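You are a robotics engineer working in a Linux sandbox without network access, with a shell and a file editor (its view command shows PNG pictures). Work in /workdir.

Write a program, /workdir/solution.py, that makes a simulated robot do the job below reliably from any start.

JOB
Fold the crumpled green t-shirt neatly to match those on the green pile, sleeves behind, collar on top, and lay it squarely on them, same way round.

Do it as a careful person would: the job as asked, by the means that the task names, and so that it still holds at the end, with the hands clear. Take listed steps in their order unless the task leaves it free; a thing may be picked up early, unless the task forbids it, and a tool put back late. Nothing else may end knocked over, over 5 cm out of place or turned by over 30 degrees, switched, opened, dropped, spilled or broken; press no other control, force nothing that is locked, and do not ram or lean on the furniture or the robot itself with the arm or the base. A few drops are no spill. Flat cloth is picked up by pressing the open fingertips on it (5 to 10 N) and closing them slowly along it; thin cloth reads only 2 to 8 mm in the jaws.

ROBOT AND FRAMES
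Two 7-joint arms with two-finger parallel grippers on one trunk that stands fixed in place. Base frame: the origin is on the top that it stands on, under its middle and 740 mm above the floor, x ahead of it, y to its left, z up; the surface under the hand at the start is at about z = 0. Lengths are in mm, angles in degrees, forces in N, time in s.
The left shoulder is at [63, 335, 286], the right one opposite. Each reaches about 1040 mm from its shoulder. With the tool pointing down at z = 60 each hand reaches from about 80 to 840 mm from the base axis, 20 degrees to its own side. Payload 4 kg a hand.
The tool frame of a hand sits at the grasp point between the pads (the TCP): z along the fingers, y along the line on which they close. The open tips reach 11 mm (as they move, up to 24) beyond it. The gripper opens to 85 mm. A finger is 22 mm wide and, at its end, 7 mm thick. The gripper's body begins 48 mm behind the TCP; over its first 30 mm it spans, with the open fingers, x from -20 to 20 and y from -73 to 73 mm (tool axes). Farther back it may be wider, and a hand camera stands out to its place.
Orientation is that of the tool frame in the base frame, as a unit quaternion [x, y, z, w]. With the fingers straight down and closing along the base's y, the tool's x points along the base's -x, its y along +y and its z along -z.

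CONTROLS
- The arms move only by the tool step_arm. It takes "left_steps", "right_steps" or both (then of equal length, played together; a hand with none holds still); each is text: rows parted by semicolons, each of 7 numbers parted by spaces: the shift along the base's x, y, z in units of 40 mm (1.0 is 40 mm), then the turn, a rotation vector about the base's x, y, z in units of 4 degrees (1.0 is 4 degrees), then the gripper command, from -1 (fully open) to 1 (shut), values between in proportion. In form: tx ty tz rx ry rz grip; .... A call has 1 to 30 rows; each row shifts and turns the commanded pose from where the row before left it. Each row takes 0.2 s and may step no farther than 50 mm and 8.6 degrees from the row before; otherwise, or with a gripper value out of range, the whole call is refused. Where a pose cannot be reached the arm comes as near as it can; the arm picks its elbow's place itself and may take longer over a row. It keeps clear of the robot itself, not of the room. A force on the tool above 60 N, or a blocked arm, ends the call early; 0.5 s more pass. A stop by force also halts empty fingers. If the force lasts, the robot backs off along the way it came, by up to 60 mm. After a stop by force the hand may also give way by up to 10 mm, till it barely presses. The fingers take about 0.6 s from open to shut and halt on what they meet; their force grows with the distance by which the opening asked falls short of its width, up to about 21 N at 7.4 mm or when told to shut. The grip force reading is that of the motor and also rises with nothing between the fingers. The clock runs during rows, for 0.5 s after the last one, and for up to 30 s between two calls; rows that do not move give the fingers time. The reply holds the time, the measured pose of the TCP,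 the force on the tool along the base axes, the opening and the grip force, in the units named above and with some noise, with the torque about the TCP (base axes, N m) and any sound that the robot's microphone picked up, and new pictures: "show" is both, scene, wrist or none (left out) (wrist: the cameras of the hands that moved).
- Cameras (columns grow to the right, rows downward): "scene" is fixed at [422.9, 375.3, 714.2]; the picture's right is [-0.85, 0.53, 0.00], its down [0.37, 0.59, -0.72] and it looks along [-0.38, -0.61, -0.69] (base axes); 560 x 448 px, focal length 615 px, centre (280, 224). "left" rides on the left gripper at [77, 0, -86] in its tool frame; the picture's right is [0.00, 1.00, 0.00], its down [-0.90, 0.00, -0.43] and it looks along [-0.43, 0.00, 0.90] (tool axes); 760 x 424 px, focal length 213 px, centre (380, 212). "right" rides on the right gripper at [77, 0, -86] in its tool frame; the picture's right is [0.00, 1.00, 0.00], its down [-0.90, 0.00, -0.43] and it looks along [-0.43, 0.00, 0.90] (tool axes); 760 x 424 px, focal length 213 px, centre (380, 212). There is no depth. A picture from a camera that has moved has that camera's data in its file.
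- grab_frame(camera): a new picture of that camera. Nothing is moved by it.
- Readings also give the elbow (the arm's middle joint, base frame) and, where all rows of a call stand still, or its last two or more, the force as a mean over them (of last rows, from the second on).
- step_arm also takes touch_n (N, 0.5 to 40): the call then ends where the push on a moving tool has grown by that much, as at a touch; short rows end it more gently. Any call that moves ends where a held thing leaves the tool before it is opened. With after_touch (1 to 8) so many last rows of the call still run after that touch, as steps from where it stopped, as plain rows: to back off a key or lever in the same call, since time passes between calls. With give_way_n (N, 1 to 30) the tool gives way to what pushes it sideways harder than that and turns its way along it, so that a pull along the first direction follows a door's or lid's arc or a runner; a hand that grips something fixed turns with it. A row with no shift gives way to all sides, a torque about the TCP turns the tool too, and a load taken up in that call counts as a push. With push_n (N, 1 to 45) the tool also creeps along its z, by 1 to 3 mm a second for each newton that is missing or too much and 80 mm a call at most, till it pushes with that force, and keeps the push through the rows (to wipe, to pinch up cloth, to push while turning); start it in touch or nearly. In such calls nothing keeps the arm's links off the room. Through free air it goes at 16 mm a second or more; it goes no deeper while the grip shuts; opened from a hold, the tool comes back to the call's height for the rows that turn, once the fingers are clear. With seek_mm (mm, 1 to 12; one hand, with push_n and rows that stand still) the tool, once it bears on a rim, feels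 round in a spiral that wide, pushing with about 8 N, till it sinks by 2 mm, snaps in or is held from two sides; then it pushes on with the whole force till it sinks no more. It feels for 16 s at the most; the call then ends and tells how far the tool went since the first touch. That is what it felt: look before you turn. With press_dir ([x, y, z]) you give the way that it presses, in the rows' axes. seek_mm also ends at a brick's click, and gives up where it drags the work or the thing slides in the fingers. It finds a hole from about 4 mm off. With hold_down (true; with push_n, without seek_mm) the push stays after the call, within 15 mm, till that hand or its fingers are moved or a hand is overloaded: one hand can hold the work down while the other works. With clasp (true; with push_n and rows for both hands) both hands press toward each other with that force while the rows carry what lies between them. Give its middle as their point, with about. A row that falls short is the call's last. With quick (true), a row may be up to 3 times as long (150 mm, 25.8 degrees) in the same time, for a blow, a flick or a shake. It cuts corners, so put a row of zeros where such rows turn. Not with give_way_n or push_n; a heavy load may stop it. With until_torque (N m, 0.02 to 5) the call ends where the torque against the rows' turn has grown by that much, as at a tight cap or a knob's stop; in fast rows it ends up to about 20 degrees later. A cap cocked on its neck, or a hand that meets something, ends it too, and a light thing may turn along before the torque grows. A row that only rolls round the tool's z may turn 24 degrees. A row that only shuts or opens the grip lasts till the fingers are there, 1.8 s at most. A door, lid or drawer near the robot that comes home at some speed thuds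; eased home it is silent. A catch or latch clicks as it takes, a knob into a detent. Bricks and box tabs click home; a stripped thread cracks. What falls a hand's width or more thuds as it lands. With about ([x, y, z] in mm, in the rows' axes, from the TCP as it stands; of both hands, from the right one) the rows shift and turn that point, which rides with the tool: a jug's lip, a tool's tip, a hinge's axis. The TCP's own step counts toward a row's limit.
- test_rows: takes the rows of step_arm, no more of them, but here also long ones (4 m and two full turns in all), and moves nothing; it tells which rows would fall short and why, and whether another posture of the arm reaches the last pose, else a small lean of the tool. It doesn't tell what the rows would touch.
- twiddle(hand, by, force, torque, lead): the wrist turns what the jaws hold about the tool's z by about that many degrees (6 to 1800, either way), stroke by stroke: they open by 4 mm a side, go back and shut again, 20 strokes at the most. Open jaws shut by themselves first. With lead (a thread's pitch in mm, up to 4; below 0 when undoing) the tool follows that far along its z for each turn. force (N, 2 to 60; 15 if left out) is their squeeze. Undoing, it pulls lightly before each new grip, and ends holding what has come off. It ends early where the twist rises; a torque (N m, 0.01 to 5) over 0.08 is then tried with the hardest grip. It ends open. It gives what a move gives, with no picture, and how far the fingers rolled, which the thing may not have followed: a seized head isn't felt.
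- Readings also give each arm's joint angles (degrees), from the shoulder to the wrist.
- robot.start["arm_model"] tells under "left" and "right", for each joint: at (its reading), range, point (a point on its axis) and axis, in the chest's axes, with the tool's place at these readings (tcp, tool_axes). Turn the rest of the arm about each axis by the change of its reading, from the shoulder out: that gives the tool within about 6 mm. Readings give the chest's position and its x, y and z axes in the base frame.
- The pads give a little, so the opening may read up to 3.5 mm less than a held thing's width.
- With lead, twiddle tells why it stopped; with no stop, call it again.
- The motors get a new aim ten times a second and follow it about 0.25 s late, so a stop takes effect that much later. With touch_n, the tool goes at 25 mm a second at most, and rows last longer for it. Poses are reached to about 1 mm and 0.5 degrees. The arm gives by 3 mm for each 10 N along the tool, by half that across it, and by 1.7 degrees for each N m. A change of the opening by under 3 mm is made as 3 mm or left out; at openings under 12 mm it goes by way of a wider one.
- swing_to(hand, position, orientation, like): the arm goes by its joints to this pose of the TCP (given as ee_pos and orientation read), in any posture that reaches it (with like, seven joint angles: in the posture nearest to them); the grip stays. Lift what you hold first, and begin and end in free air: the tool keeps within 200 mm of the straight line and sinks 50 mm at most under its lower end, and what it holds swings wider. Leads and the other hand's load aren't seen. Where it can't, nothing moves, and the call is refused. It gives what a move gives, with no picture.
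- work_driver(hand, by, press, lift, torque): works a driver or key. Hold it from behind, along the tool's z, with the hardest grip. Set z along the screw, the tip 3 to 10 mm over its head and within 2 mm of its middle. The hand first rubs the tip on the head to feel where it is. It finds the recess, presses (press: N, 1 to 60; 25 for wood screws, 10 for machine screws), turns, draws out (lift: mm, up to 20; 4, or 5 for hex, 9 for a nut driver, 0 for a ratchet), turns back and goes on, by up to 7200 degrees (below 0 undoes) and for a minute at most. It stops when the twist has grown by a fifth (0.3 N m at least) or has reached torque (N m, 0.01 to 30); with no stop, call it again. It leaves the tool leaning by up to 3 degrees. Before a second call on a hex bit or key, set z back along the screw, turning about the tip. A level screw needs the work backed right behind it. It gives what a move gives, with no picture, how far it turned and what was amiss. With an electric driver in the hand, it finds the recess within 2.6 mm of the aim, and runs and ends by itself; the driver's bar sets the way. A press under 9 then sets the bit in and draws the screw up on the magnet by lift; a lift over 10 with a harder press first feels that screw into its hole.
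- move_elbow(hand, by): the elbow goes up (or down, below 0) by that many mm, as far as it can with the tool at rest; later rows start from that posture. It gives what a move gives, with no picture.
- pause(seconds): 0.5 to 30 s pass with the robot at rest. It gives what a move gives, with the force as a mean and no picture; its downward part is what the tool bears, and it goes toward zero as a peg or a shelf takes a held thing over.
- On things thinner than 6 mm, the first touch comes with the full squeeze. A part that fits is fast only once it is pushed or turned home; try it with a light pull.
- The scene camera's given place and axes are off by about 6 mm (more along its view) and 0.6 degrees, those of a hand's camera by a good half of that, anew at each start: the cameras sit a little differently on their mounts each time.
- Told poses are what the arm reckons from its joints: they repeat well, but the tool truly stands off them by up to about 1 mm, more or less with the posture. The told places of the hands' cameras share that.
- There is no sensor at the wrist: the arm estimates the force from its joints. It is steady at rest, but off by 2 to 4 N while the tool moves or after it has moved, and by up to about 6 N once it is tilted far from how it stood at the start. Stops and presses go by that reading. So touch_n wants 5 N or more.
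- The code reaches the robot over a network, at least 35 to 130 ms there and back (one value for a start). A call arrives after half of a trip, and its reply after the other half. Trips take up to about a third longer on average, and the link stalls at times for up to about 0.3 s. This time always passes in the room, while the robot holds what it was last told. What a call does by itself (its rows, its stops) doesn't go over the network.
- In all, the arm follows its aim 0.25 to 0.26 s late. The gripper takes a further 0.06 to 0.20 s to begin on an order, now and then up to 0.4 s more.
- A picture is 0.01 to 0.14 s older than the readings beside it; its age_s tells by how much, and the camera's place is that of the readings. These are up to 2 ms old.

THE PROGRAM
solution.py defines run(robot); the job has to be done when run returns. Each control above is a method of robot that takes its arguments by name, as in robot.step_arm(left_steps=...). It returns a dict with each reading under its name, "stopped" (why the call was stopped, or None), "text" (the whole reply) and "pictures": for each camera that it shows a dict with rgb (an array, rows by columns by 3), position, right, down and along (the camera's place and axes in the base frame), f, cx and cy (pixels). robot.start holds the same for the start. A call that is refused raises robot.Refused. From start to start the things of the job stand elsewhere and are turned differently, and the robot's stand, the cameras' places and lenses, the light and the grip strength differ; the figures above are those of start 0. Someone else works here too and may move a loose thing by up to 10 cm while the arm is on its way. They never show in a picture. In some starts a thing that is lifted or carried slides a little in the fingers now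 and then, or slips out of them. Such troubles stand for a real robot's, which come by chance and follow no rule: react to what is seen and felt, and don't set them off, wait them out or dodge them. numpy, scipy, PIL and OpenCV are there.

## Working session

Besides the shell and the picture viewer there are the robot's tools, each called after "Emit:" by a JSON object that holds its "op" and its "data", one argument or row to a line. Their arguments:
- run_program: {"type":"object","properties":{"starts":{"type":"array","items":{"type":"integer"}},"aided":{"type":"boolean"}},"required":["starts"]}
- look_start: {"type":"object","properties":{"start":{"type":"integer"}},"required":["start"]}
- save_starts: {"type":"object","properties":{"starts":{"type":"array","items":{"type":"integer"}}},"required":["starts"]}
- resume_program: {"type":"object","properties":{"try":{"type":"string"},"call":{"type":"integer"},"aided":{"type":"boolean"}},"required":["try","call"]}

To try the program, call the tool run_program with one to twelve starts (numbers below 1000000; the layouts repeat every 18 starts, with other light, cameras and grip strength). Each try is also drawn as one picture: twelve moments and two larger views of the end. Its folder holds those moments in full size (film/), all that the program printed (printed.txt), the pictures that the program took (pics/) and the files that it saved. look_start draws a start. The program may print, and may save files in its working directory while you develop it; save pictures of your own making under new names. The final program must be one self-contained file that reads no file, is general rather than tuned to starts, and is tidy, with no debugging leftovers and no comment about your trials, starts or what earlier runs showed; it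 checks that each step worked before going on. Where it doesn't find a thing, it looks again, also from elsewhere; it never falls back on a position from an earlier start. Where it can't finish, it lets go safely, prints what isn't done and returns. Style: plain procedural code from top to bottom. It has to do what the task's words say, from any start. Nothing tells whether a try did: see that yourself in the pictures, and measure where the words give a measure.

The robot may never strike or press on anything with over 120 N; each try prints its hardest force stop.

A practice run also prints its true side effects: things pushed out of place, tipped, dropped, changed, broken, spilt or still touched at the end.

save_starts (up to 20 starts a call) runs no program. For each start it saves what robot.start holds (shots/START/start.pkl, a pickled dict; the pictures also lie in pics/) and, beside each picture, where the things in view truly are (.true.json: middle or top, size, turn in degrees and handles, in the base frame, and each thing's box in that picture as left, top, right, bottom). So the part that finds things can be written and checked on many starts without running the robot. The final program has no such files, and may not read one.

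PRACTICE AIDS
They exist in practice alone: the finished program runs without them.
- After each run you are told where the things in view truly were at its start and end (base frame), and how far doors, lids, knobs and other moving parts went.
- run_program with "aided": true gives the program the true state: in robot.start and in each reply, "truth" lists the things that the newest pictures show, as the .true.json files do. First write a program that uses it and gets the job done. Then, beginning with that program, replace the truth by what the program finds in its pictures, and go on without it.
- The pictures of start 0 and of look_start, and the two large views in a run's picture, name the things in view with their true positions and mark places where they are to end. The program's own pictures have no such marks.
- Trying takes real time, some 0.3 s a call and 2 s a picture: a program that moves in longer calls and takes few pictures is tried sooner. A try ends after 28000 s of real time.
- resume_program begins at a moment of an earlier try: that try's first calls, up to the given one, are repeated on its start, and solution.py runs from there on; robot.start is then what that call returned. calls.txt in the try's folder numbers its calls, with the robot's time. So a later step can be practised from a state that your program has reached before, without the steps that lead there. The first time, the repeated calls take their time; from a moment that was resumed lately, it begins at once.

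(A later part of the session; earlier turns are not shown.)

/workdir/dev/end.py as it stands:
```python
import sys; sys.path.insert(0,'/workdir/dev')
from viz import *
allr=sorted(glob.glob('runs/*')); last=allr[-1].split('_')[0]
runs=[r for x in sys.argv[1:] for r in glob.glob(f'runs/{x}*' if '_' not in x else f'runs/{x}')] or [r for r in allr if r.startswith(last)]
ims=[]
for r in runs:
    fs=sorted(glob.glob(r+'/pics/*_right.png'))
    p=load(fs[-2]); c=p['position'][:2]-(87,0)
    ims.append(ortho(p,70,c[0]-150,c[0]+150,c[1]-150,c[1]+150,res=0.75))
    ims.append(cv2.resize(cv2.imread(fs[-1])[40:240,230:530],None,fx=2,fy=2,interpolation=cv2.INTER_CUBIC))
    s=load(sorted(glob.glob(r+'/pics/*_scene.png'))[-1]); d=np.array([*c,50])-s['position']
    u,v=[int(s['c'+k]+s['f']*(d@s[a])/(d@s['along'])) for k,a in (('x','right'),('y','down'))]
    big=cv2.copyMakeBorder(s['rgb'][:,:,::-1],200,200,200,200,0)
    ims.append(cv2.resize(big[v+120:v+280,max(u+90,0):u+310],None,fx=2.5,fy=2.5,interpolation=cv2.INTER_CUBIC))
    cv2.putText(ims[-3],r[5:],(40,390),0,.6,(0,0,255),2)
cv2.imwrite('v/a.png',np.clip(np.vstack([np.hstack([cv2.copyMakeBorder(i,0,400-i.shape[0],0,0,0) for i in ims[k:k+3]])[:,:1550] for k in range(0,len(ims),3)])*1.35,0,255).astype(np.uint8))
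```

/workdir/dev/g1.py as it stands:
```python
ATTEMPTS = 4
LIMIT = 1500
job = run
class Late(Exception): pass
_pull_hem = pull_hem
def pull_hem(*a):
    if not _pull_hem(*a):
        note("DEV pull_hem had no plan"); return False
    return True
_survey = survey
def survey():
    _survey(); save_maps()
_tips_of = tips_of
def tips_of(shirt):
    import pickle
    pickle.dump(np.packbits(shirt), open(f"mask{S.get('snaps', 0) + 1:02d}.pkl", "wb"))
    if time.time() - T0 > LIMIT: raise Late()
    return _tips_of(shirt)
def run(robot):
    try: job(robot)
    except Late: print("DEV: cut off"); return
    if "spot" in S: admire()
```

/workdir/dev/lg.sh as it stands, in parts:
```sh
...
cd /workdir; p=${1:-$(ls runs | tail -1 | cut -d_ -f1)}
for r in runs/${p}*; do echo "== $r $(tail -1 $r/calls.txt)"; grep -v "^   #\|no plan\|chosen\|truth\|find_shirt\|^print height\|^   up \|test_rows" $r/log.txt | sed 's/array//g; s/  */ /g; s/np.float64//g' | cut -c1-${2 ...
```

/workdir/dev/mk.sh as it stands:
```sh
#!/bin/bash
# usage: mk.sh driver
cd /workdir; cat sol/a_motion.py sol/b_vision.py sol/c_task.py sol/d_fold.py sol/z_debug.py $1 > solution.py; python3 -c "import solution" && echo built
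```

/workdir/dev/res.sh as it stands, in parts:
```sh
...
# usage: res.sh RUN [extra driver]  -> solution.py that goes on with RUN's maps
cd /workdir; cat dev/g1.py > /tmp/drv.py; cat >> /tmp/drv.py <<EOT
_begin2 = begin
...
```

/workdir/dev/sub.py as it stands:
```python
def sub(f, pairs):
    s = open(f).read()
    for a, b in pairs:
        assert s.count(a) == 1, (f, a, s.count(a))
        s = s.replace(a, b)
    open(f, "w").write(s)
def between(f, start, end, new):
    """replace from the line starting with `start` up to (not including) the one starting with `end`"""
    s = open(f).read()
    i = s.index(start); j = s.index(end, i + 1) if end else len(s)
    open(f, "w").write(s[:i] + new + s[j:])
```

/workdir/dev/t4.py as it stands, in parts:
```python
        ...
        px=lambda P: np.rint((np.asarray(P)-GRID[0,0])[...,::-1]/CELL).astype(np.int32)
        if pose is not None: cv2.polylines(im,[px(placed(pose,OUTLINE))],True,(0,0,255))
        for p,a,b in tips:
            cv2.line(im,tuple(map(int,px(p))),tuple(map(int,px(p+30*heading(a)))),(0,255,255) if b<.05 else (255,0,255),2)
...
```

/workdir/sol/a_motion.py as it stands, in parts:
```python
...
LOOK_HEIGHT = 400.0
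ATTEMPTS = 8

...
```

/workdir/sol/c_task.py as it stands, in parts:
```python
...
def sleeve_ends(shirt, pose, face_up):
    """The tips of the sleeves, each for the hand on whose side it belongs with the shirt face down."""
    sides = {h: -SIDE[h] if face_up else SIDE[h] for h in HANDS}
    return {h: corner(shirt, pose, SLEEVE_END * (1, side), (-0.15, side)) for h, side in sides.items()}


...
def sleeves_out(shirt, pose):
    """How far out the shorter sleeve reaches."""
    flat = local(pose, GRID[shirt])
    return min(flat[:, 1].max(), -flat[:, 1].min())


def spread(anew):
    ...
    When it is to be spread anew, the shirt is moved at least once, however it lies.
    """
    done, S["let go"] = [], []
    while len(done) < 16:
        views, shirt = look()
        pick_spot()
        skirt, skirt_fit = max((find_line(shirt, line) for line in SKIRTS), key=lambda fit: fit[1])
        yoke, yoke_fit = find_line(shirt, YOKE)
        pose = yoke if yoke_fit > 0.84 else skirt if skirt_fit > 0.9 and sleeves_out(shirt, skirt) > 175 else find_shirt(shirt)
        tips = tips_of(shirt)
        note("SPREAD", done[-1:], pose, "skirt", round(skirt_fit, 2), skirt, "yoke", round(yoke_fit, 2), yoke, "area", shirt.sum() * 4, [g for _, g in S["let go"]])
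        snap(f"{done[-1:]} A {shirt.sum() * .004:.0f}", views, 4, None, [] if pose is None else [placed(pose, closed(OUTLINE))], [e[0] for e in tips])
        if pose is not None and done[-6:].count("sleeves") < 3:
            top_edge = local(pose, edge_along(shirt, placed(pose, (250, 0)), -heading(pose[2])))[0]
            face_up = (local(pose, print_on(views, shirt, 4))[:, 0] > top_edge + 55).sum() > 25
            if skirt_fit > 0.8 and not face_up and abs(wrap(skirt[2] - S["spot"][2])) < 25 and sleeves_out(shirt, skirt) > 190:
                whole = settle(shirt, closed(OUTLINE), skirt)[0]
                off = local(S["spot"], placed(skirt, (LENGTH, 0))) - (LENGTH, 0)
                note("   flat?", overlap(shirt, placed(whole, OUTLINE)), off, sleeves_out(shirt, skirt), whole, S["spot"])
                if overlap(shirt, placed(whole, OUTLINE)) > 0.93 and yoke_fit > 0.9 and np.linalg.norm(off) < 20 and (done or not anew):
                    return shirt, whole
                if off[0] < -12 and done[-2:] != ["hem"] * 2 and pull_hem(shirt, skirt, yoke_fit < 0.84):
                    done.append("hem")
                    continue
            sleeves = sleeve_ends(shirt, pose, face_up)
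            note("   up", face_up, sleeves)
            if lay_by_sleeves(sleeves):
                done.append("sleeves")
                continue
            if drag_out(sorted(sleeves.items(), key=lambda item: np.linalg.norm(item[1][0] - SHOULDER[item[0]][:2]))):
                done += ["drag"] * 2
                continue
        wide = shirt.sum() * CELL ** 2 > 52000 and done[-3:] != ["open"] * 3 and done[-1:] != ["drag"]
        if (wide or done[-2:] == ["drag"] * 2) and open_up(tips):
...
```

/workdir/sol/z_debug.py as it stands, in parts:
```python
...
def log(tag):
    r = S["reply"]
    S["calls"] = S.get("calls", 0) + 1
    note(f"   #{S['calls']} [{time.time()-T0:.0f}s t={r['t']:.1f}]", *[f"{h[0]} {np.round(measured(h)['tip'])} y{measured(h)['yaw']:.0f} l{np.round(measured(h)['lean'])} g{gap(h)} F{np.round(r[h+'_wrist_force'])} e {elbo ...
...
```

View /workdir/v/a.png

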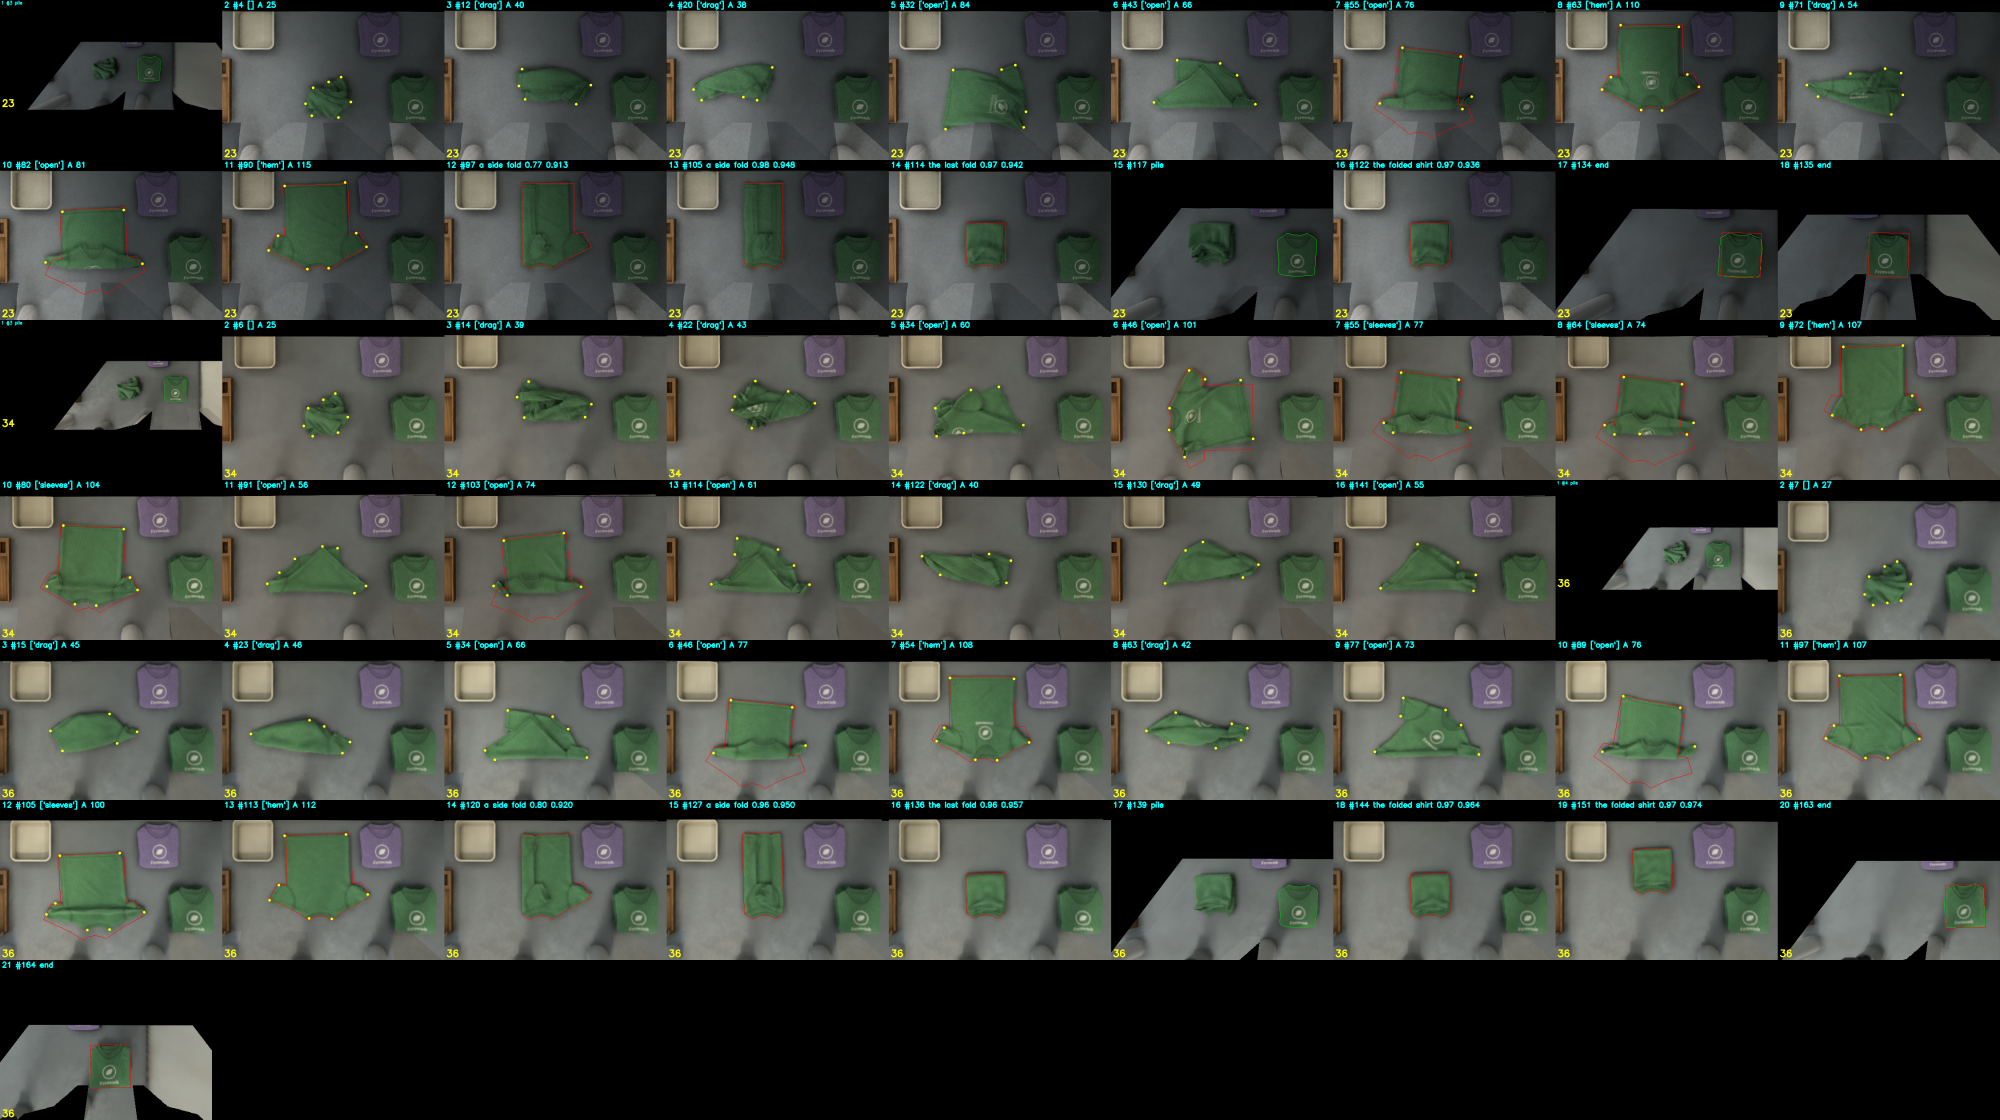

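```bash
cd /workdir; python3 dev/end.py 063_start23 063_start36; grep "no plan\|chosen\|WALL\|DEV\|test_rows\|^SPREAD\|^lay_out\|flat\|   up " runs/063_start34/log.txt | sed 's/array//g; s/  */ /g; s/np.float64//g' | cut -c1-170 | sed -n '12,44p'; for r in 23 36; do grep -A7 "CHECK the folded" runs/063_start$r/log.txt | tail -7| cut -c1-200 | sed 's/ e -*[0-9]* j [-0-9 ]*|/|/g'; grep truth runs/063_start$r/log.txt | tail -2; done
```

```text
 up True {'left': (([141.1, -70.2]), -8.011140202213317), 'right': (([533. , -90.6]), -169.02941666363554)}
 chosen 9 -44 46 [(82, ([ 2.5, -0.3])), (101, ([-2.5, -0.5]))]
lay_out [([284. , 35.2]), ([ 284. , -347.2])] span 392 382 [2.0, 2.3]
SPREAD ['sleeves'] [ 130.3 -125.3 353.1] skirt 1.0 [ 130.3 -125.3 353.1] yoke 0.47 [ 480.9 -243.7 142.3] area 76840 [2.0, 2.3]
 up False {'left': (([290.5, 36.6]), -103.98123885951173), 'right': (([ 273.3, -354.2]), 84.441750635152)}
 chosen 2 -44 52 [(-14, ([-0.6, -2.4])), (174, ([-7.7, 3.3]))]
lay_out [([284. , 34.6]), ([ 284. , -346.6])] span 391 381 [3.5, 2.0]
SPREAD ['sleeves'] [ 110. -130.2 353.5] skirt 1.0 [ 110. -130.2 353.5] yoke 0.5 [467.2 -95.3 209.9] area 74176 [3.5, 2.0]
 flat? 0.5851298423460488 [-128.5 -17.9] 191.01729712041188 [ 110.7 -133.1 352. ] [ 236. -156. 0.]
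 chosen 4 -44 45 [(84, ([-2.5, 0.3])), (84, ([-2.5, 0.3]))]
SPREAD ['hem'] [ 256.1 -170.6 1. ] skirt 1.0 [ 256.1 -170.6 1. ] yoke 0.81 [ 261.6 -154. -0.8] area 107436 [2.9, 2.3]
 up False {'left': (([330.4, 18.4]), -70.43457252880702), 'right': (([ 359.9, -377.1]), 77.07720966188437)}
 chosen 2 -44 50 [(20, ([ 0.8, -2.4])), (167, ([0.6, 2.4]))]
lay_out [([284. , 37.3]), ([ 284. , -349.3])] span 397 387 [2.0, 3.2]
SPREAD ['sleeves'] [ 165.2 -137.2 357.2] skirt 1.0 [ 165.2 -137.2 357.2] yoke 0.75 [ 189.3 -119.7 352.4] area 103768 [2.0, 3.2]
 chosen 24 -44 46 [(11, ([ 0.5, -2.5])), (218, ([-1.5, 2. ]))]
lay_out [([284. , 54.6]), ([ 284. , -366.6])] span 434 421 [2.9, 2.9]
SPREAD ['open'] None skirt 0.64 [ 643.3 -129.1 180.7] yoke 0.6 [377.4 -24. 222.6] area 56020 [2.9, 2.9]
 chosen 22 -44 57 [(155, ([-1.1, -2.3])), (55, ([-2.1, 1.4]))]
lay_out [([284. , 29.2]), ([ 284. , -341.2])] span 356 370 [2.9, 2.9]
SPREAD ['open'] [ 124.6 -181.4 6.6] skirt 1.0 [ 124.6 -181.4 6.6] yoke 0.47 [477.2 -71.8 216.7] area 74080 [2.9, 2.9]
 chosen 11 -41 42 [(144, ([-1.5, -2. ])), (164, ([-6. , 4.4]))]
lay_out [([284. , 60.4]), ([ 284. , -372.4])] span 407 433 [1.7, 2.3]
SPREAD ['open'] None skirt 0.68 [ 641.1 -184.8 178.9] yoke 0.71 [ 414.5 -279.4 134.1] area 60964 [1.7, 2.3]
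 chosen 2 -44 57 [(-14, ([-0.6, -2.4])), (120, ([0., 0.]))]
SPREAD ['drag'] None skirt 0.7 [ 678.4 -189.2 170.9] yoke 0.53 [ 289.7 -101.5 -0.7] area 40428 [2.9]
 chosen 1 -44 121 [(203, ([-1. , 2.3])), (195, ([0., 0.]))]
SPREAD ['drag'] None skirt 0.63 [ 84.6 -124.5 339.5] yoke 0.62 [ 465.9 -158.6 187.2] area 48616 [2.9]
 chosen 20 -44 46 [(33, ([ 1.4, -2.1])), (188, ([-0.4, 2.5]))]
lay_out [([284. , 46.6]), ([ 284. , -358.6])] span 430 405 [2.3, 2.9]
SPREAD ['open'] None skirt 0.68 [ 129.9 -342.4 48.3] yoke 0.57 [ 376.5 -334.9 132.6] area 54956 [2.3, 2.9]
 chosen 18 -44 50 [(113, ([-2.3, -1. ])), (301, ([-3.6, 10.7]))]
lay_out [([164.5, -88.7]), ([ 243.5, -383.3])] span 330 305 [4.9, 2.3]
   chosen 276 -14 18 [(256, array([ 5.5, -1.4])), (271, array([ 5.5, 10.1]))]
   #123 [1089s t=422.7] l [307.  95. 100.] y256 l[ 5. -1.] g64.8 F[ 0. -1.  1.]| r [308. -50. 100.] y271 l[ 6. 10.] g63.2 F[0. 1. 0.]|
   #124 [1090s t=423.7] l [308.  94.  32.] y256 l[ 5. -1.] g64.8 F[ 0. -1.  1.]| r [309. -49.  32.] y271 l[ 6. 10.] g63.2 F[0. 2. 1.]|
   #125 [1099s t=425.7] l [308.  94.  -2.] y256 l[ 5. -1.] g64.8 F[ 0. -1.  3.]| r [309. -49.  -1.] y271 l[ 6. 10.] g63.6 F[-0.  0.  2.]|
   #126 [1118s t=428.3] l [336.  87.  13.] y256 l[ 5. -1.] g6.8 F[ 1. -2.  1.]| r [339. -50.  14.] y271 l[ 5. 10.] g6.4 F[-1.  2. -2.]|
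   #127 [1168s t=435.2] l [ 222. -308.  246.] y253 l[-18.  -9.] g6.8 F[-0. -0. -0.]| r [ 217. -445.  245.] y268 l[-16.  11.] g6.4 F[ 1.  1. -2.] e 3 j -34 4 1 114 1 82 
   #128 [1201s t=439.2] l [ 369. -313.   81.] y253 l[-24. -18.] g6.8 F[ 1. -1.  0.]| r [ 364. -450.   78.] y268 l[-27.  11.] g6.4 F[ 1.  0. -1.] e 11 j -23 42 -2 96 1 
   truth [[314, 64, 17], [305, -34, 10], [363, 35, 20], [365, -13, 15]] neck [282.0, 27.0, 2.0] open 0.32 top 50.0
   truth [[409, -339, 70], [414, -432, 70], [352, -364, 65], [335, -414, 70]] neck [417.0, -377.0, 63.0] open 0.29 top 91.0
   chosen 58 -11 15 [(257, array([  3.7, -11.1])), (272, array([5.6, 0.2]))]
   #152 [1290s t=493.5] l [368.  -4. 101.] y257 l[  4. -11.] g58.9 F[ 0.  0. -1.]| r [ 369. -146.  102.] y271 l[6. 0.] g64.8 F[ 0.  2. -2.] e 31 j 22 20 -14 123 14 34 4
   #153 [1291s t=494.5] l [369.  -4.  33.] y257 l[  4. -11.] g58.9 F[-0. -1. -1.]| r [ 369. -147.   33.] y272 l[5. 0.] g64.8 F[-1.  2. -1.] e 27 j 27 30 -8 127 20 20 39
   #154 [1299s t=496.5] l [369.  -4.   2.] y257 l[  4. -11.] g58.9 F[-1.  2. -1.]| r [ 369. -146.   -2.] y271 l[6. 0.] g65.1 F[2. 0. 1.]|
   #155 [1317s t=499.1] l [395. -11.  16.] y257 l[  4. -11.] g6.5 F[-0. -2. -2.]| r [ 399. -145.   13.] y272 l[6. 0.] g7.3 F[ 1.  1. -1.]|
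   #156 [1357s t=506.5] l [ 246. -417.  251.] y257 l[ -2. -22.] g6.5 F[ 0.  0. -1.]| r [ 249. -551.  249.] y271 l[-6. 10.] g6.8 F[-1.  1. -0.] e -3 j -45 9 8 105 -3 78 1
   #157 [1387s t=511.2] l [ 316. -415.   83.] y257 l[-22. -28.] g5.9 F[-0. -2. -1.]| r [ 321. -549.   81.] y272 l[-28.   9.] g6.8 F[ 2. -1.  2.] e -14 j -29 42 6 95 4 7
   truth [[369, -54, 6], [374, -133, 13], [434, -56, 11], [417, -116, 9]] neck [348.0, -84.0, 2.0] open 0.3 top 42.0
   truth [[363, -456, 70], [370, -530, 71], [294, -457, 74], [309, -519, 73]] neck [373.0, -483.0, 68.0] open 0.28 top 94.0
```

View /workdir/v/a.png

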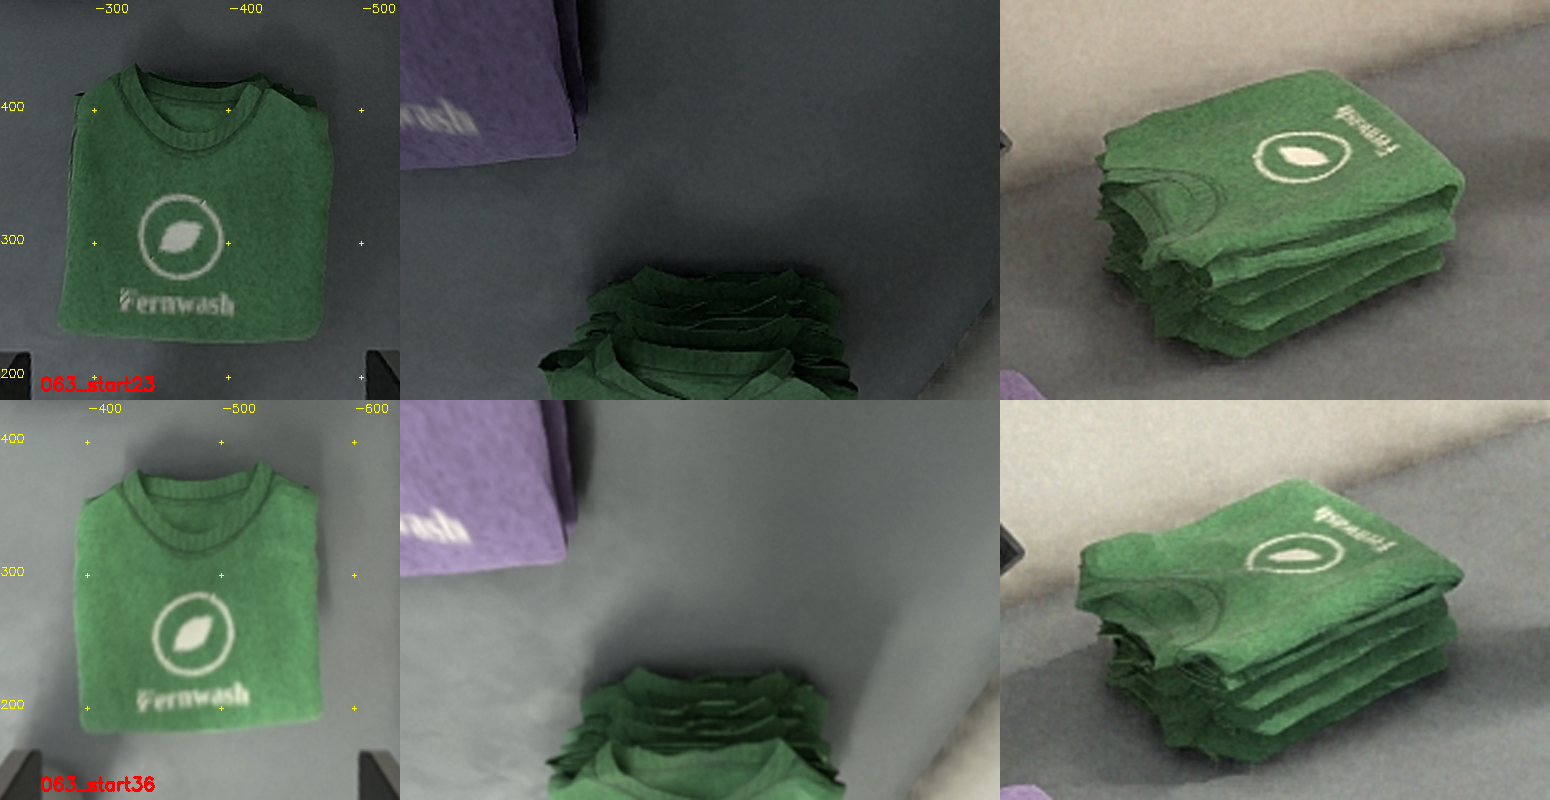

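```bash
cd /workdir; python3 - <<'EOF'
import sys; sys.path.insert(0,'dev')
from sub import *
sub('sol/c_task.py', [
('''        if pose is not None and done[-6:].count("sleeves") < 3:
''','''        if pose is not None:
'''),
("sleeves_out(shirt, skirt) > 175 else","sleeves_out(shirt, skirt) > 170 else"),
("and sleeves_out(shirt, skirt) > 190:","and sleeves_out(shirt, skirt) > 170:"),
('''            sleeves = sleeve_ends(shirt, pose, face_up)
''','''        if pose is not None and done[-6:].count("sleeves") < 3:
            sleeves = sleeve_ends(shirt, pose, face_up)
''')])
sub('dev/g1.py', [("ATTEMPTS = 4","ATTEMPTS = 8"),("LIMIT = 1500","LIMIT = 2700")])
EOF
dev/mk.sh dev/g1.py
```

```text
built
```

Emit:
{"op": "run_program", "data": {
  "starts": [37,38,42,44,45,46,47,48,49,50,51,53],
  "aided": true
}}

```text
start 37: the program ran to its end; ended at 744 s after 306 calls; force stops 0; side effects: none; picture: runs/064_start37/film.png
truly, at the start (base frame, mm): green t-shirt middle [280.0, -36.0, 22.0], its own corners (two of the hem, then the upper outer ends) [[221.0, -77.0, 17.0], [226.0, -46.0, 2.0], [281.0, -64.0, 1.0], [234.0, 71.0, 1.0]], the middle of its top edge [316.0, -22.0, 4.0], 23% lying open; folded green t-shirt middle [284.0, -432.0, 51.0], turned -90.0 degrees; folded green t-shirt middle [279.0, -431.0, 30.0], turned -89.0 degrees; folded purple t-shirt middle [554.0, -296.0, 30.0], turned -89.0 degrees; folded green t-shirt middle [285.0, -437.0, 10.0], turned -91.0 degrees; folded purple t-shirt middle [560.0, -302.0, 10.0], turned -91.0 degrees; peg basket middle [575.0, 260.0, 25.0], turned -90.0 degrees
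truly, at the end (base frame, mm): green t-shirt middle [408.0, -16.0, 4.0], its own corners (two of the hem, then the upper outer ends) [[603.0, 136.0, 2.0], [604.0, -149.0, 7.0], [333.0, -237.0, 2.0], [301.0, 188.0, 6.0]], the middle of its top edge [253.0, -24.0, 12.0], 92% lying open; folded purple t-shirt middle [554.0, -296.0, 30.0], turned -89.0 degrees
Starting over: the hands cannot both reach the pile
DEV: cut off

start 38: the program ran to its end; ended at 713 s after 264 calls; force stops 0; side effects: none; picture: runs/064_start38/film.png
truly, at the start (base frame, mm): green t-shirt middle [335.0, -83.0, 22.0], its own corners (two of the hem, then the upper outer ends) [[295.0, -144.0, 17.0], [288.0, -113.0, 2.0], [347.0, -110.0, 1.0], [252.0, -1.0, 1.0]], the middle of its top edge [363.0, -57.0, 4.0], 23% lying open; folded purple t-shirt middle [604.0, -246.0, 30.0], turned -89.0 degrees; folded purple t-shirt middle [610.0, -252.0, 10.0], turned -91.0 degrees; folded green t-shirt middle [334.0, -382.0, 51.0], turned -90.0 degrees; folded green t-shirt middle [329.0, -381.0, 30.0], turned -89.0 degrees; folded green t-shirt middle [335.0, -387.0, 10.0], turned -91.0 degrees; peg basket middle [625.0, 310.0, 25.0], turned -90.0 degrees; guest tray middle [355.0, 530.0, 13.0], turned -90.0 degrees
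truly, at the end (base frame, mm): green t-shirt middle [337.0, 55.0, 12.0], its own corners (two of the hem, then the upper outer ends) [[354.0, -49.0, 4.0], [334.0, -79.0, 11.0], [409.0, -24.0, 6.0], [294.0, 224.0, 6.0]], the middle of its top edge [449.0, 166.0, 7.0], 44% lying open; folded purple t-shirt middle [604.0, -246.0, 30.0], turned -89.0 degrees
Starting over: the shirt could not be spread
DEV: cut off

start 42: the program ran to its end; ended at 754 s after 264 calls; force stops 0; side effects: none; picture: runs/064_start42/film.png
truly, at the start (base frame, mm): green t-shirt middle [335.0, -158.0, 22.0], its own corners (two of the hem, then the upper outer ends) [[285.0, -211.0, 17.0], [284.0, -179.0, 2.0], [342.0, -186.0, 1.0], [267.0, -63.0, 1.0]], the middle of its top edge [367.0, -137.0, 4.0], 24% lying open; folded green t-shirt middle [334.0, -482.0, 51.0], turned -90.0 degrees; folded green t-shirt middle [329.0, -481.0, 30.0], turned -89.0 degrees; folded green t-shirt middle [335.0, -487.0, 10.0], turned -91.0 degrees; folded purple t-shirt middle [604.0, -346.0, 30.0], turned -89.0 degrees; folded purple t-shirt middle [610.0, -352.0, 10.0], turned -91.0 degrees; peg basket middle [625.0, 210.0, 25.0], turned -90.0 degrees
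truly, at the end (base frame, mm): green t-shirt middle [369.0, -65.0, 6.0], its own corners (two of the hem, then the upper outer ends) [[551.0, 70.0, 3.0], [559.0, -213.0, 3.0], [283.0, -280.0, 13.0], [282.0, 159.0, 19.0]], the middle of its top edge [225.0, -54.0, 2.0], 86% lying open; folded purple t-shirt middle [604.0, -346.0, 30.0], turned -89.0 degrees
Starting over: the shirt could not be spread
DEV: cut off

start 44: the program ran to its end; ended at 305 s after 105 calls; force stops 0; side effects: none; picture: runs/064_start44/film.png
truly, at the start (base frame, mm): green t-shirt middle [268.0, -318.0, 22.0], its own corners (two of the hem, then the upper outer ends) [[200.0, -342.0, 17.0], [213.0, -313.0, 2.0], [262.0, -346.0, 1.0], [253.0, -203.0, 1.0]], the middle of its top edge [306.0, -315.0, 4.0], 23% lying open; peg basket middle [575.0, 60.0, 25.0], turned -90.0 degrees; folded green t-shirt middle [284.0, -632.0, 51.0], turned -90.0 degrees; folded green t-shirt middle [279.0, -631.0, 30.0], turned -89.0 degrees; folded purple t-shirt middle [554.0, -496.0, 30.0], turned -89.0 degrees; folded green t-shirt middle [285.0, -637.0, 10.0], turned -91.0 degrees; folded purple t-shirt middle [560.0, -502.0, 10.0], turned -91.0 degrees
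truly, at the end (base frame, mm): green t-shirt middle [287.0, -637.0, 73.0], its own corners (two of the hem, then the upper outer ends) [[369.0, -603.0, 71.0], [370.0, -689.0, 73.0], [308.0, -625.0, 76.0], [318.0, -671.0, 74.0]], the middle of its top edge [378.0, -645.0, 66.0], 27% lying open; folded green t-shirt middle [284.0, -632.0, 51.0], turned -90.0 degrees; folded purple t-shirt middle [554.0, -496.0, 30.0], turned -89.0 degrees; folded green t-shirt middle [279.0, -631.0, 30.0], turned -89.0 degrees; folded purple t-shirt middle [560.0, -502.0, 10.0], turned -91.0 degrees; folded green t-shirt middle [285.0, -637.0, 10.0], turned -91.0 degrees; guest tray middle [305.0, 280.0, 13.0], turned -90.0 degrees; guest soap middle [315.0, 492.0, 26.0], turned -94.0 degrees; guest soap middle [225.0, 460.0, 26.0], turned -99.0 degrees; guest soap middle [225.0, 524.0, 26.0], turned -89.0 degrees; guest soap middle [315.0, 556.0, 26.0], turned -84.0 degrees; guest soap middle [225.0, 588.0, 26.0], turned -79.0 degrees
The shirt is folded and lies on the pile.

start 45: the program ran to its end; ended at 546 s after 198 calls; force stops 0; side effects: none; picture: runs/064_start45/film.png
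truly, at the start (base frame, mm): green t-shirt middle [247.0, 69.0, 22.0], its own corners (two of the hem, then the upper outer ends) [[203.0, 12.0, 17.0], [198.0, 43.0, 2.0], [257.0, 41.0, 1.0], [172.0, 158.0, 1.0]], the middle of its top edge [278.0, 92.0, 4.0], 24% lying open; folded purple t-shirt middle [554.0, -196.0, 30.0], turned -89.0 degrees; folded purple t-shirt middle [560.0, -202.0, 10.0], turned -91.0 degrees; folded green t-shirt middle [284.0, -332.0, 51.0], turned -90.0 degrees; folded green t-shirt middle [279.0, -331.0, 30.0], turned -89.0 degrees; peg basket middle [575.0, 360.0, 25.0], turned -90.0 degrees; folded green t-shirt middle [285.0, -337.0, 10.0], turned -91.0 degrees
truly, at the end (base frame, mm): green t-shirt middle [275.0, -332.0, 72.0], its own corners (two of the hem, then the upper outer ends) [[357.0, -294.0, 70.0], [357.0, -360.0, 75.0], [311.0, -304.0, 69.0], [293.0, -374.0, 75.0]], the middle of its top edge [367.0, -327.0, 69.0], 27% lying open; folded green t-shirt middle [284.0, -332.0, 51.0], turned -90.0 degrees; folded purple t-shirt middle [554.0, -196.0, 30.0], turned -89.0 degrees; folded green t-shirt middle [279.0, -331.0, 30.0], turned -89.0 degrees; folded purple t-shirt middle [560.0, -202.0, 10.0], turned -91.0 degrees; folded green t-shirt middle [285.0, -337.0, 10.0], turned -91.0 degrees; peg basket middle [576.0, 361.0, 25.0], turned -90.0 degrees; guest tray middle [305.0, 580.0, 13.0], turned -90.0 degrees
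The shirt is folded and lies on the pile.

start 46: the program ran to its end; ended at 608 s after 214 calls; force stops 0; side effects: none; picture: runs/064_start46/film.png
truly, at the start (base frame, mm): green t-shirt middle [223.0, 54.0, 22.0], its own corners (two of the hem, then the upper outer ends) [[167.0, 8.0, 17.0], [170.0, 40.0, 2.0], [226.0, 26.0, 1.0], [168.0, 157.0, 1.0]], the middle of its top edge [257.0, 71.0, 4.0], 23% lying open; folded purple t-shirt middle [554.0, -196.0, 30.0], turned -89.0 degrees; folded purple t-shirt middle [560.0, -202.0, 10.0], turned -91.0 degrees; peg basket middle [575.0, 360.0, 25.0], turned -90.0 degrees; folded green t-shirt middle [284.0, -332.0, 51.0], turned -90.0 degrees; folded green t-shirt middle [279.0, -331.0, 30.0], turned -89.0 degrees; folded green t-shirt middle [285.0, -337.0, 10.0], turned -91.0 degrees
truly, at the end (base frame, mm): green t-shirt middle [270.0, -334.0, 73.0], its own corners (two of the hem, then the upper outer ends) [[351.0, -303.0, 71.0], [357.0, -383.0, 70.0], [299.0, -294.0, 69.0], [298.0, -371.0, 75.0]], the middle of its top edge [366.0, -331.0, 64.0], 27% lying open; folded green t-shirt middle [284.0, -332.0, 51.0], turned -90.0 degrees; folded purple t-shirt middle [554.0, -196.0, 30.0], turned -89.0 degrees; folded green t-shirt middle [279.0, -331.0, 30.0], turned -89.0 degrees; folded purple t-shirt middle [560.0, -202.0, 10.0], turned -91.0 degrees; folded green t-shirt middle [285.0, -337.0, 10.0], turned -91.0 degrees; peg basket middle [575.0, 360.0, 25.0], turned -90.0 degrees; guest tray middle [305.0, 580.0, 13.0], turned -90.0 degrees
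The shirt is folded and lies on the pile.

start 47: the program ran to its end; ended at 395 s after 137 calls; force stops 0; side effects: none; picture: runs/064_start47/film.png
truly, at the start (base frame, mm): green t-shirt middle [252.0, -42.0, 22.0], its own corners (two of the hem, then the upper outer ends) [[188.0, -77.0, 17.0], [197.0, -46.0, 2.0], [250.0, -71.0, 1.0], [219.0, 69.0, 1.0]], the middle of its top edge [290.0, -33.0, 4.0], 23% lying open; folded green t-shirt middle [334.0, -382.0, 51.0], turned -90.0 degrees; folded purple t-shirt middle [604.0, -246.0, 30.0], turned -89.0 degrees; folded green t-shirt middle [329.0, -381.0, 30.0], turned -89.0 degrees; folded purple t-shirt middle [610.0, -252.0, 10.0], turned -91.0 degrees; folded green t-shirt middle [335.0, -387.0, 10.0], turned -91.0 degrees; peg basket middle [625.0, 310.0, 25.0], turned -90.0 degrees
truly, at the end (base frame, mm): green t-shirt middle [335.0, -380.0, 74.0], its own corners (two of the hem, then the upper outer ends) [[424.0, -366.0, 74.0], [419.0, -421.0, 72.0], [351.0, -355.0, 79.0], [357.0, -411.0, 73.0]], the middle of its top edge [418.0, -392.0, 85.0], 26% lying open; folded green t-shirt middle [334.0, -382.0, 51.0], turned -90.0 degrees; folded purple t-shirt middle [604.0, -246.0, 30.0], turned -89.0 degrees; folded green t-shirt middle [329.0, -381.0, 30.0], turned -89.0 degrees; folded purple t-shirt middle [610.0, -252.0, 10.0], turned -91.0 degrees; folded green t-shirt middle [335.0, -387.0, 10.0], turned -91.0 degrees; peg basket middle [625.0, 310.0, 25.0], turned -90.0 degrees; guest tray middle [355.0, 530.0, 13.0], turned -90.0 degrees
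The shirt is folded and lies on the pile.

start 48: the program ran to its end; ended at 418 s after 153 calls; force stops 0; side effects: none; picture: runs/064_start48/film.png
truly, at the start (base frame, mm): green t-shirt middle [209.0, 19.0, 22.0], its own corners (two of the hem, then the upper outer ends) [[149.0, -22.0, 17.0], [155.0, 10.0, 2.0], [210.0, -10.0, 1.0], [165.0, 127.0, 1.0]], the middle of its top edge [245.0, 31.0, 4.0], 24% lying open; folded purple t-shirt middle [554.0, -146.0, 30.0], turned -89.0 degrees; folded purple t-shirt middle [560.0, -152.0, 10.0], turned -91.0 degrees; folded green t-shirt middle [284.0, -282.0, 51.0], turned -90.0 degrees; folded green t-shirt middle [279.0, -281.0, 30.0], turned -89.0 degrees; peg basket middle [575.0, 410.0, 25.0], turned -90.0 degrees; folded green t-shirt middle [285.0, -287.0, 10.0], turned -91.0 degrees; guest tray middle [305.0, 630.0, 13.0], turned -90.0 degrees
truly, at the end (base frame, mm): green t-shirt middle [277.0, -282.0, 73.0], its own corners (two of the hem, then the upper outer ends) [[369.0, -224.0, 74.0], [361.0, -319.0, 70.0], [306.0, -240.0, 66.0], [299.0, -321.0, 75.0]], the middle of its top edge [369.0, -296.0, 68.0], 29% lying open; folded green t-shirt middle [284.0, -282.0, 51.0], turned -90.0 degrees; folded purple t-shirt middle [554.0, -146.0, 30.0], turned -89.0 degrees; folded green t-shirt middle [279.0, -281.0, 30.0], turned -89.0 degrees; folded purple t-shirt middle [560.0, -152.0, 10.0], turned -91.0 degrees; folded green t-shirt middle [285.0, -287.0, 10.0], turned -91.0 degrees; peg basket middle [575.0, 410.0, 25.0], turned -90.0 degrees; guest tray middle [305.0, 630.0, 13.0], turned -90.0 degrees
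Starting over: stopped in row 5 (left hand): the held thing left the tool; the commanded pose is now the measured one
The shirt is folded and lies on the pile.

start 49: the program ran to its end; ended at 450 s after 154 calls; force stops 0; side effects: none; picture: runs/064_start49/film.png
truly, at the start (base frame, mm): green t-shirt middle [334.0, -98.0, 22.0], its own corners (two of the hem, then the upper outer ends) [[280.0, -146.0, 17.0], [281.0, -114.0, 2.0], [339.0, -126.0, 1.0], [276.0, 3.0, 1.0]], the middle of its top edge [368.0, -80.0, 4.0], 23% lying open; folded green t-shirt middle [334.0, -432.0, 51.0], turned -90.0 degrees; folded green t-shirt middle [329.0, -431.0, 30.0], turned -89.0 degrees; peg basket middle [625.0, 260.0, 25.0], turned -90.0 degrees; folded green t-shirt middle [335.0, -437.0, 10.0], turned -91.0 degrees; folded purple t-shirt middle [604.0, -296.0, 30.0], turned -89.0 degrees; folded purple t-shirt middle [610.0, -302.0, 10.0], turned -91.0 degrees
truly, at the end (base frame, mm): green t-shirt middle [323.0, -438.0, 73.0], its own corners (two of the hem, then the upper outer ends) [[402.0, -402.0, 70.0], [406.0, -460.0, 70.0], [348.0, -397.0, 70.0], [345.0, -479.0, 76.0]], the middle of its top edge [417.0, -443.0, 68.0], 26% lying open; folded green t-shirt middle [334.0, -432.0, 51.0], turned -90.0 degrees; folded green t-shirt middle [329.0, -431.0, 30.0], turned -89.0 degrees; folded purple t-shirt middle [604.0, -296.0, 30.0], turned -89.0 degrees; folded green t-shirt middle [335.0, -437.0, 10.0], turned -91.0 degrees; folded purple t-shirt middle [610.0, -302.0, 10.0], turned -91.0 degrees; guest tray middle [355.0, 480.0, 13.0], turned -90.0 degrees; peg basket middle [625.0, 260.0, 25.0], turned -90.0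 degrees
The shirt is folded and lies on the pile.

start 50: the program ran to its end; ended at 599 s after 199 calls; force stops 0; side effects: none; picture: runs/064_start50/film.png
truly, at the start (base frame, mm): green t-shirt middle [300.0, -38.0, 22.0], its own corners (two of the hem, then the upper outer ends) [[262.0, -100.0, 17.0], [254.0, -68.0, 2.0], [313.0, -64.0, 1.0], [216.0, 42.0, 1.0]], the middle of its top edge [328.0, -12.0, 4.0], 23% lying open; folded purple t-shirt middle [604.0, -246.0, 30.0], turned -89.0 degrees; folded purple t-shirt middle [610.0, -252.0, 10.0], turned -91.0 degrees; folded green t-shirt middle [334.0, -382.0, 51.0], turned -90.0 degrees; folded green t-shirt middle [329.0, -381.0, 30.0], turned -89.0 degrees; folded green t-shirt middle [335.0, -387.0, 10.0], turned -91.0 degrees; peg basket middle [625.0, 310.0, 25.0], turned -90.0 degrees
truly, at the end (base frame, mm): green t-shirt middle [325.0, -384.0, 74.0], its own corners (two of the hem, then the upper outer ends) [[416.0, -348.0, 73.0], [410.0, -409.0, 71.0], [342.0, -357.0, 74.0], [337.0, -428.0, 74.0]], the middle of its top edge [414.0, -375.0, 74.0], 27% lying open; folded green t-shirt middle [334.0, -382.0, 51.0], turned -90.0 degrees; folded purple t-shirt middle [604.0, -246.0, 30.0], turned -89.0 degrees; folded green t-shirt middle [329.0, -381.0, 30.0], turned -89.0 degrees; folded green t-shirt middle [335.0, -387.0, 10.0], turned -91.0 degrees; folded purple t-shirt middle [610.0, -252.0, 10.0], turned -91.0 degrees; peg basket middle [626.0, 312.0, 25.0], turned -90.0 degrees; guest tray middle [355.0, 530.0, 13.0], turned -90.0 degrees
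The shirt is folded and lies on the pile.

start 51: the program ran to its end; ended at 485 s after 163 calls; force stops 0; side effects: none; picture: runs/064_start51/film.png
truly, at the start (base frame, mm): green t-shirt middle [295.0, -155.0, 22.0], its own corners (two of the hem, then the upper outer ends) [[245.0, -207.0, 17.0], [244.0, -175.0, 2.0], [302.0, -183.0, 1.0], [228.0, -59.0, 1.0]], the middle of its top edge [327.0, -134.0, 4.0], 23% lying open; folded green t-shirt middle [284.0, -482.0, 51.0], turned -90.0 degrees; folded green t-shirt middle [279.0, -481.0, 30.0], turned -89.0 degrees; folded green t-shirt middle [285.0, -487.0, 10.0], turned -91.0 degrees; folded purple t-shirt middle [554.0, -346.0, 30.0], turned -89.0 degrees; folded purple t-shirt middle [560.0, -352.0, 10.0], turned -91.0 degrees; peg basket middle [575.0, 210.0, 25.0], turned -90.0 degrees
truly, at the end (base frame, mm): green t-shirt middle [260.0, -487.0, 76.0], its own corners (two of the hem, then the upper outer ends) [[334.0, -422.0, 69.0], [320.0, -564.0, 81.0], [307.0, -468.0, 73.0], [294.0, -516.0, 70.0]], the middle of its top edge [261.0, -488.0, 96.0], 27% lying open; folded green t-shirt middle [284.0, -482.0, 51.0], turned -90.0 degrees; folded purple t-shirt middle [554.0, -346.0, 30.0], turned -89.0 degrees; folded green t-shirt middle [279.0, -481.0, 30.0], turned -89.0 degrees; folded purple t-shirt middle [560.0, -352.0, 10.0], turned -91.0 degrees; folded green t-shirt middle [285.0, -487.0, 10.0], turned -91.0 degrees; guest tray middle [305.0, 430.0, 13.0], turned -90.0 degrees; peg basket middle [575.0, 210.0, 25.0], turned -90.0 degrees; guest soap middle [225.0, 610.0, 26.0], turned -99.0 degrees; guest soap middle [315.0, 642.0, 26.0],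 turned -94.0 degrees
The shirt is folded and lies on the pile.

start 53: the program ran to its end; ended at 444 s after 156 calls; force stops 0; side effects: none; picture: runs/064_start53/film.png
truly, at the start (base frame, mm): green t-shirt middle [343.0, -76.0, 22.0], its own corners (two of the hem, then the upper outer ends) [[286.0, -119.0, 17.0], [290.0, -88.0, 2.0], [346.0, -104.0, 1.0], [293.0, 30.0, 1.0]], the middle of its top edge [379.0, -61.0, 4.0], 23% lying open; folded green t-shirt middle [334.0, -482.0, 51.0], turned -90.0 degrees; folded green t-shirt middle [329.0, -481.0, 30.0], turned -89.0 degrees; folded green t-shirt middle [335.0, -487.0, 10.0], turned -91.0 degrees; folded purple t-shirt middle [604.0, -346.0, 30.0], turned -89.0 degrees; folded purple t-shirt middle [610.0, -352.0, 10.0], turned -91.0 degrees; peg basket middle [625.0, 210.0, 25.0], turned -90.0 degrees
truly, at the end (base frame, mm): green t-shirt middle [322.0, -479.0, 73.0], its own corners (two of the hem, then the upper outer ends) [[423.0, -468.0, 77.0], [409.0, -545.0, 72.0], [330.0, -463.0, 67.0], [323.0, -519.0, 70.0]], the middle of its top edge [409.0, -481.0, 75.0], 29% lying open; folded green t-shirt middle [334.0, -482.0, 51.0], turned -90.0 degrees; folded purple t-shirt middle [604.0, -346.0, 30.0], turned -89.0 degrees; folded green t-shirt middle [329.0, -481.0, 30.0], turned -89.0 degrees; folded green t-shirt middle [335.0, -487.0, 10.0], turned -91.0 degrees; folded purple t-shirt middle [610.0, -352.0, 10.0], turned -91.0 degrees; guest tray middle [355.0, 430.0, 13.0], turned -90.0 degrees; peg basket middle [625.0, 210.0, 25.0], turned -90.0 degrees; guest soap middle [365.0, 642.0, 26.0], turned -94.0 degrees; guest soap middle [275.0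, 610.0, 26.0], turned -99.0 degrees
The shirt is folded and lies on the pile.
```

```bash
cd /workdir; cat > dev/sum.py <<'EOF'
import sys,glob,re
allr=sorted(glob.glob('/workdir/runs/*')); p=sys.argv[1] if len(sys.argv)>1 else allr[-1].split('/')[-1].split('_')[0]
for r in sorted(glob.glob(f'/workdir/runs/{p}*')):
    out=[];t=''
    for l in open(r+'/log.txt'):
        if m:=re.match(r"SPREAD \[(?:'(\w+)')?\].*area (\d+)",l): out.append(f"{(m[1] or '|')[0]}{int(m[2])//1000}")
        elif l.startswith('CHECK'): out.append('C'+re.findall(r'\] (\S+) (\S+)',l)[0][1][2:])
        elif l.startswith(('TROUBLE','INSPECT','MISSED','DEV','SHORT','REFUSED')): out.append('<'+re.sub(' +',' ',l.strip())[:70]+'>')
        elif m:=re.match(r"   #\d+ \[(\d+)s",l): t=m[1]
    print(r.split('/')[-1],f"{t}s",' '.join(out))
EOF
python3 dev/sum.py
```

```text
064_start37 2727s |26 d46 d50 o41 d48 d47 o71 o77 h109 <MISSED NIP ['left']> s102 h111 s103 h112 s108 h113 C94 C93 C924 C931 C931 <TROUBLE the hands cannot both reach the pile> |34 d35 d52 o73 o81
064_start38 2742s |25 d36 d34 o87 d45 d48 o66 o52 o48 d36 <MISSED NIP ['right']> d41 o42 d41 d50 <TROUBLE the shirt could not be spread> |55 o56 o67 o44 d44 d44 o57
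064_start42 2718s |25 d37 d54 o77 d41 o77 d44 o92 d49 o77 o77 h89 s96 <TROUBLE the shirt could not be spread> |110 s101 h113 s99 h113 s100 h113 o64 o78 h106
064_start44 1158s |27 d41 d43 o80 h111 C936 C91 C93 C945 C954 <INSPECT 90 60 502 545 overhang 9 shift [-13.4 1.7]>
064_start45 2071s |25 d46 d50 o54 o85 o88 d55 o81 h87 s91 h101 s101 h117 C941 C943 C95 C949 C942 <INSPECT 92 66 507 546 overhang 3 shift [1.8 0.8]>
064_start46 2390s |25 d43 d48 o41 d50 d53 o68 o80 h114 s104 h114 s102 h117 s97 h116 C929 C919 C918 C904 C902 <INSPECT 83 58 516 498 overhang 10 shift [ 5.4 -3.7]>
064_start47 1719s |27 d49 d40 o89 h103 s98 h113 s101 h115 C955 C959 C966 C965 <INSPECT 92 63 541 550 overhang 5 shift [ 0.4 -6.3]>
064_start48 1758s |28 d39 <SHORT {'left': array([332., 416., 12.])} ['stopped in row 5 (left hand> <TROUBLE stopped in row 5 (left hand): the held thing left the tool; th> |41 d40 d46 o83 s80 h113 s102 h118 C959 C929 C93 C929 C937 <INSPECT 89 63 566 538 overhang 10 shift [3.9 5.7]>
064_start49 1896s |26 d43 d44 o57 o108 d48 o95 h114 s106 h115 C954 C963 C958 C961 <INSPECT 79 56 533 478 overhang 6 shift [2.2 3.2]>
064_start50 2353s |26 d39 d50 o69 o84 h116 d54 o84 h112 s106 h119 s106 h120 s112 h120 C948 C964 C963 C964 <INSPECT 89 62 567 525 overhang 5 shift [ 8.5 -6.2]>
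064_start51 2038s |26 d36 d46 o82 h106 d39 o84 s74 h111 s95 h111 C918 C968 C893 C885 <INSPECT 94 57 346 502 overhang 17 shift [13.8 -6.1]>
064_start53 1893s |25 d44 d48 o62 o80 h112 d47 o82 s80 h115 C923 C97 C915 C915 <INSPECT 87 62 371 503 overhang 18 shift [ 0.9 -17.4]>
```

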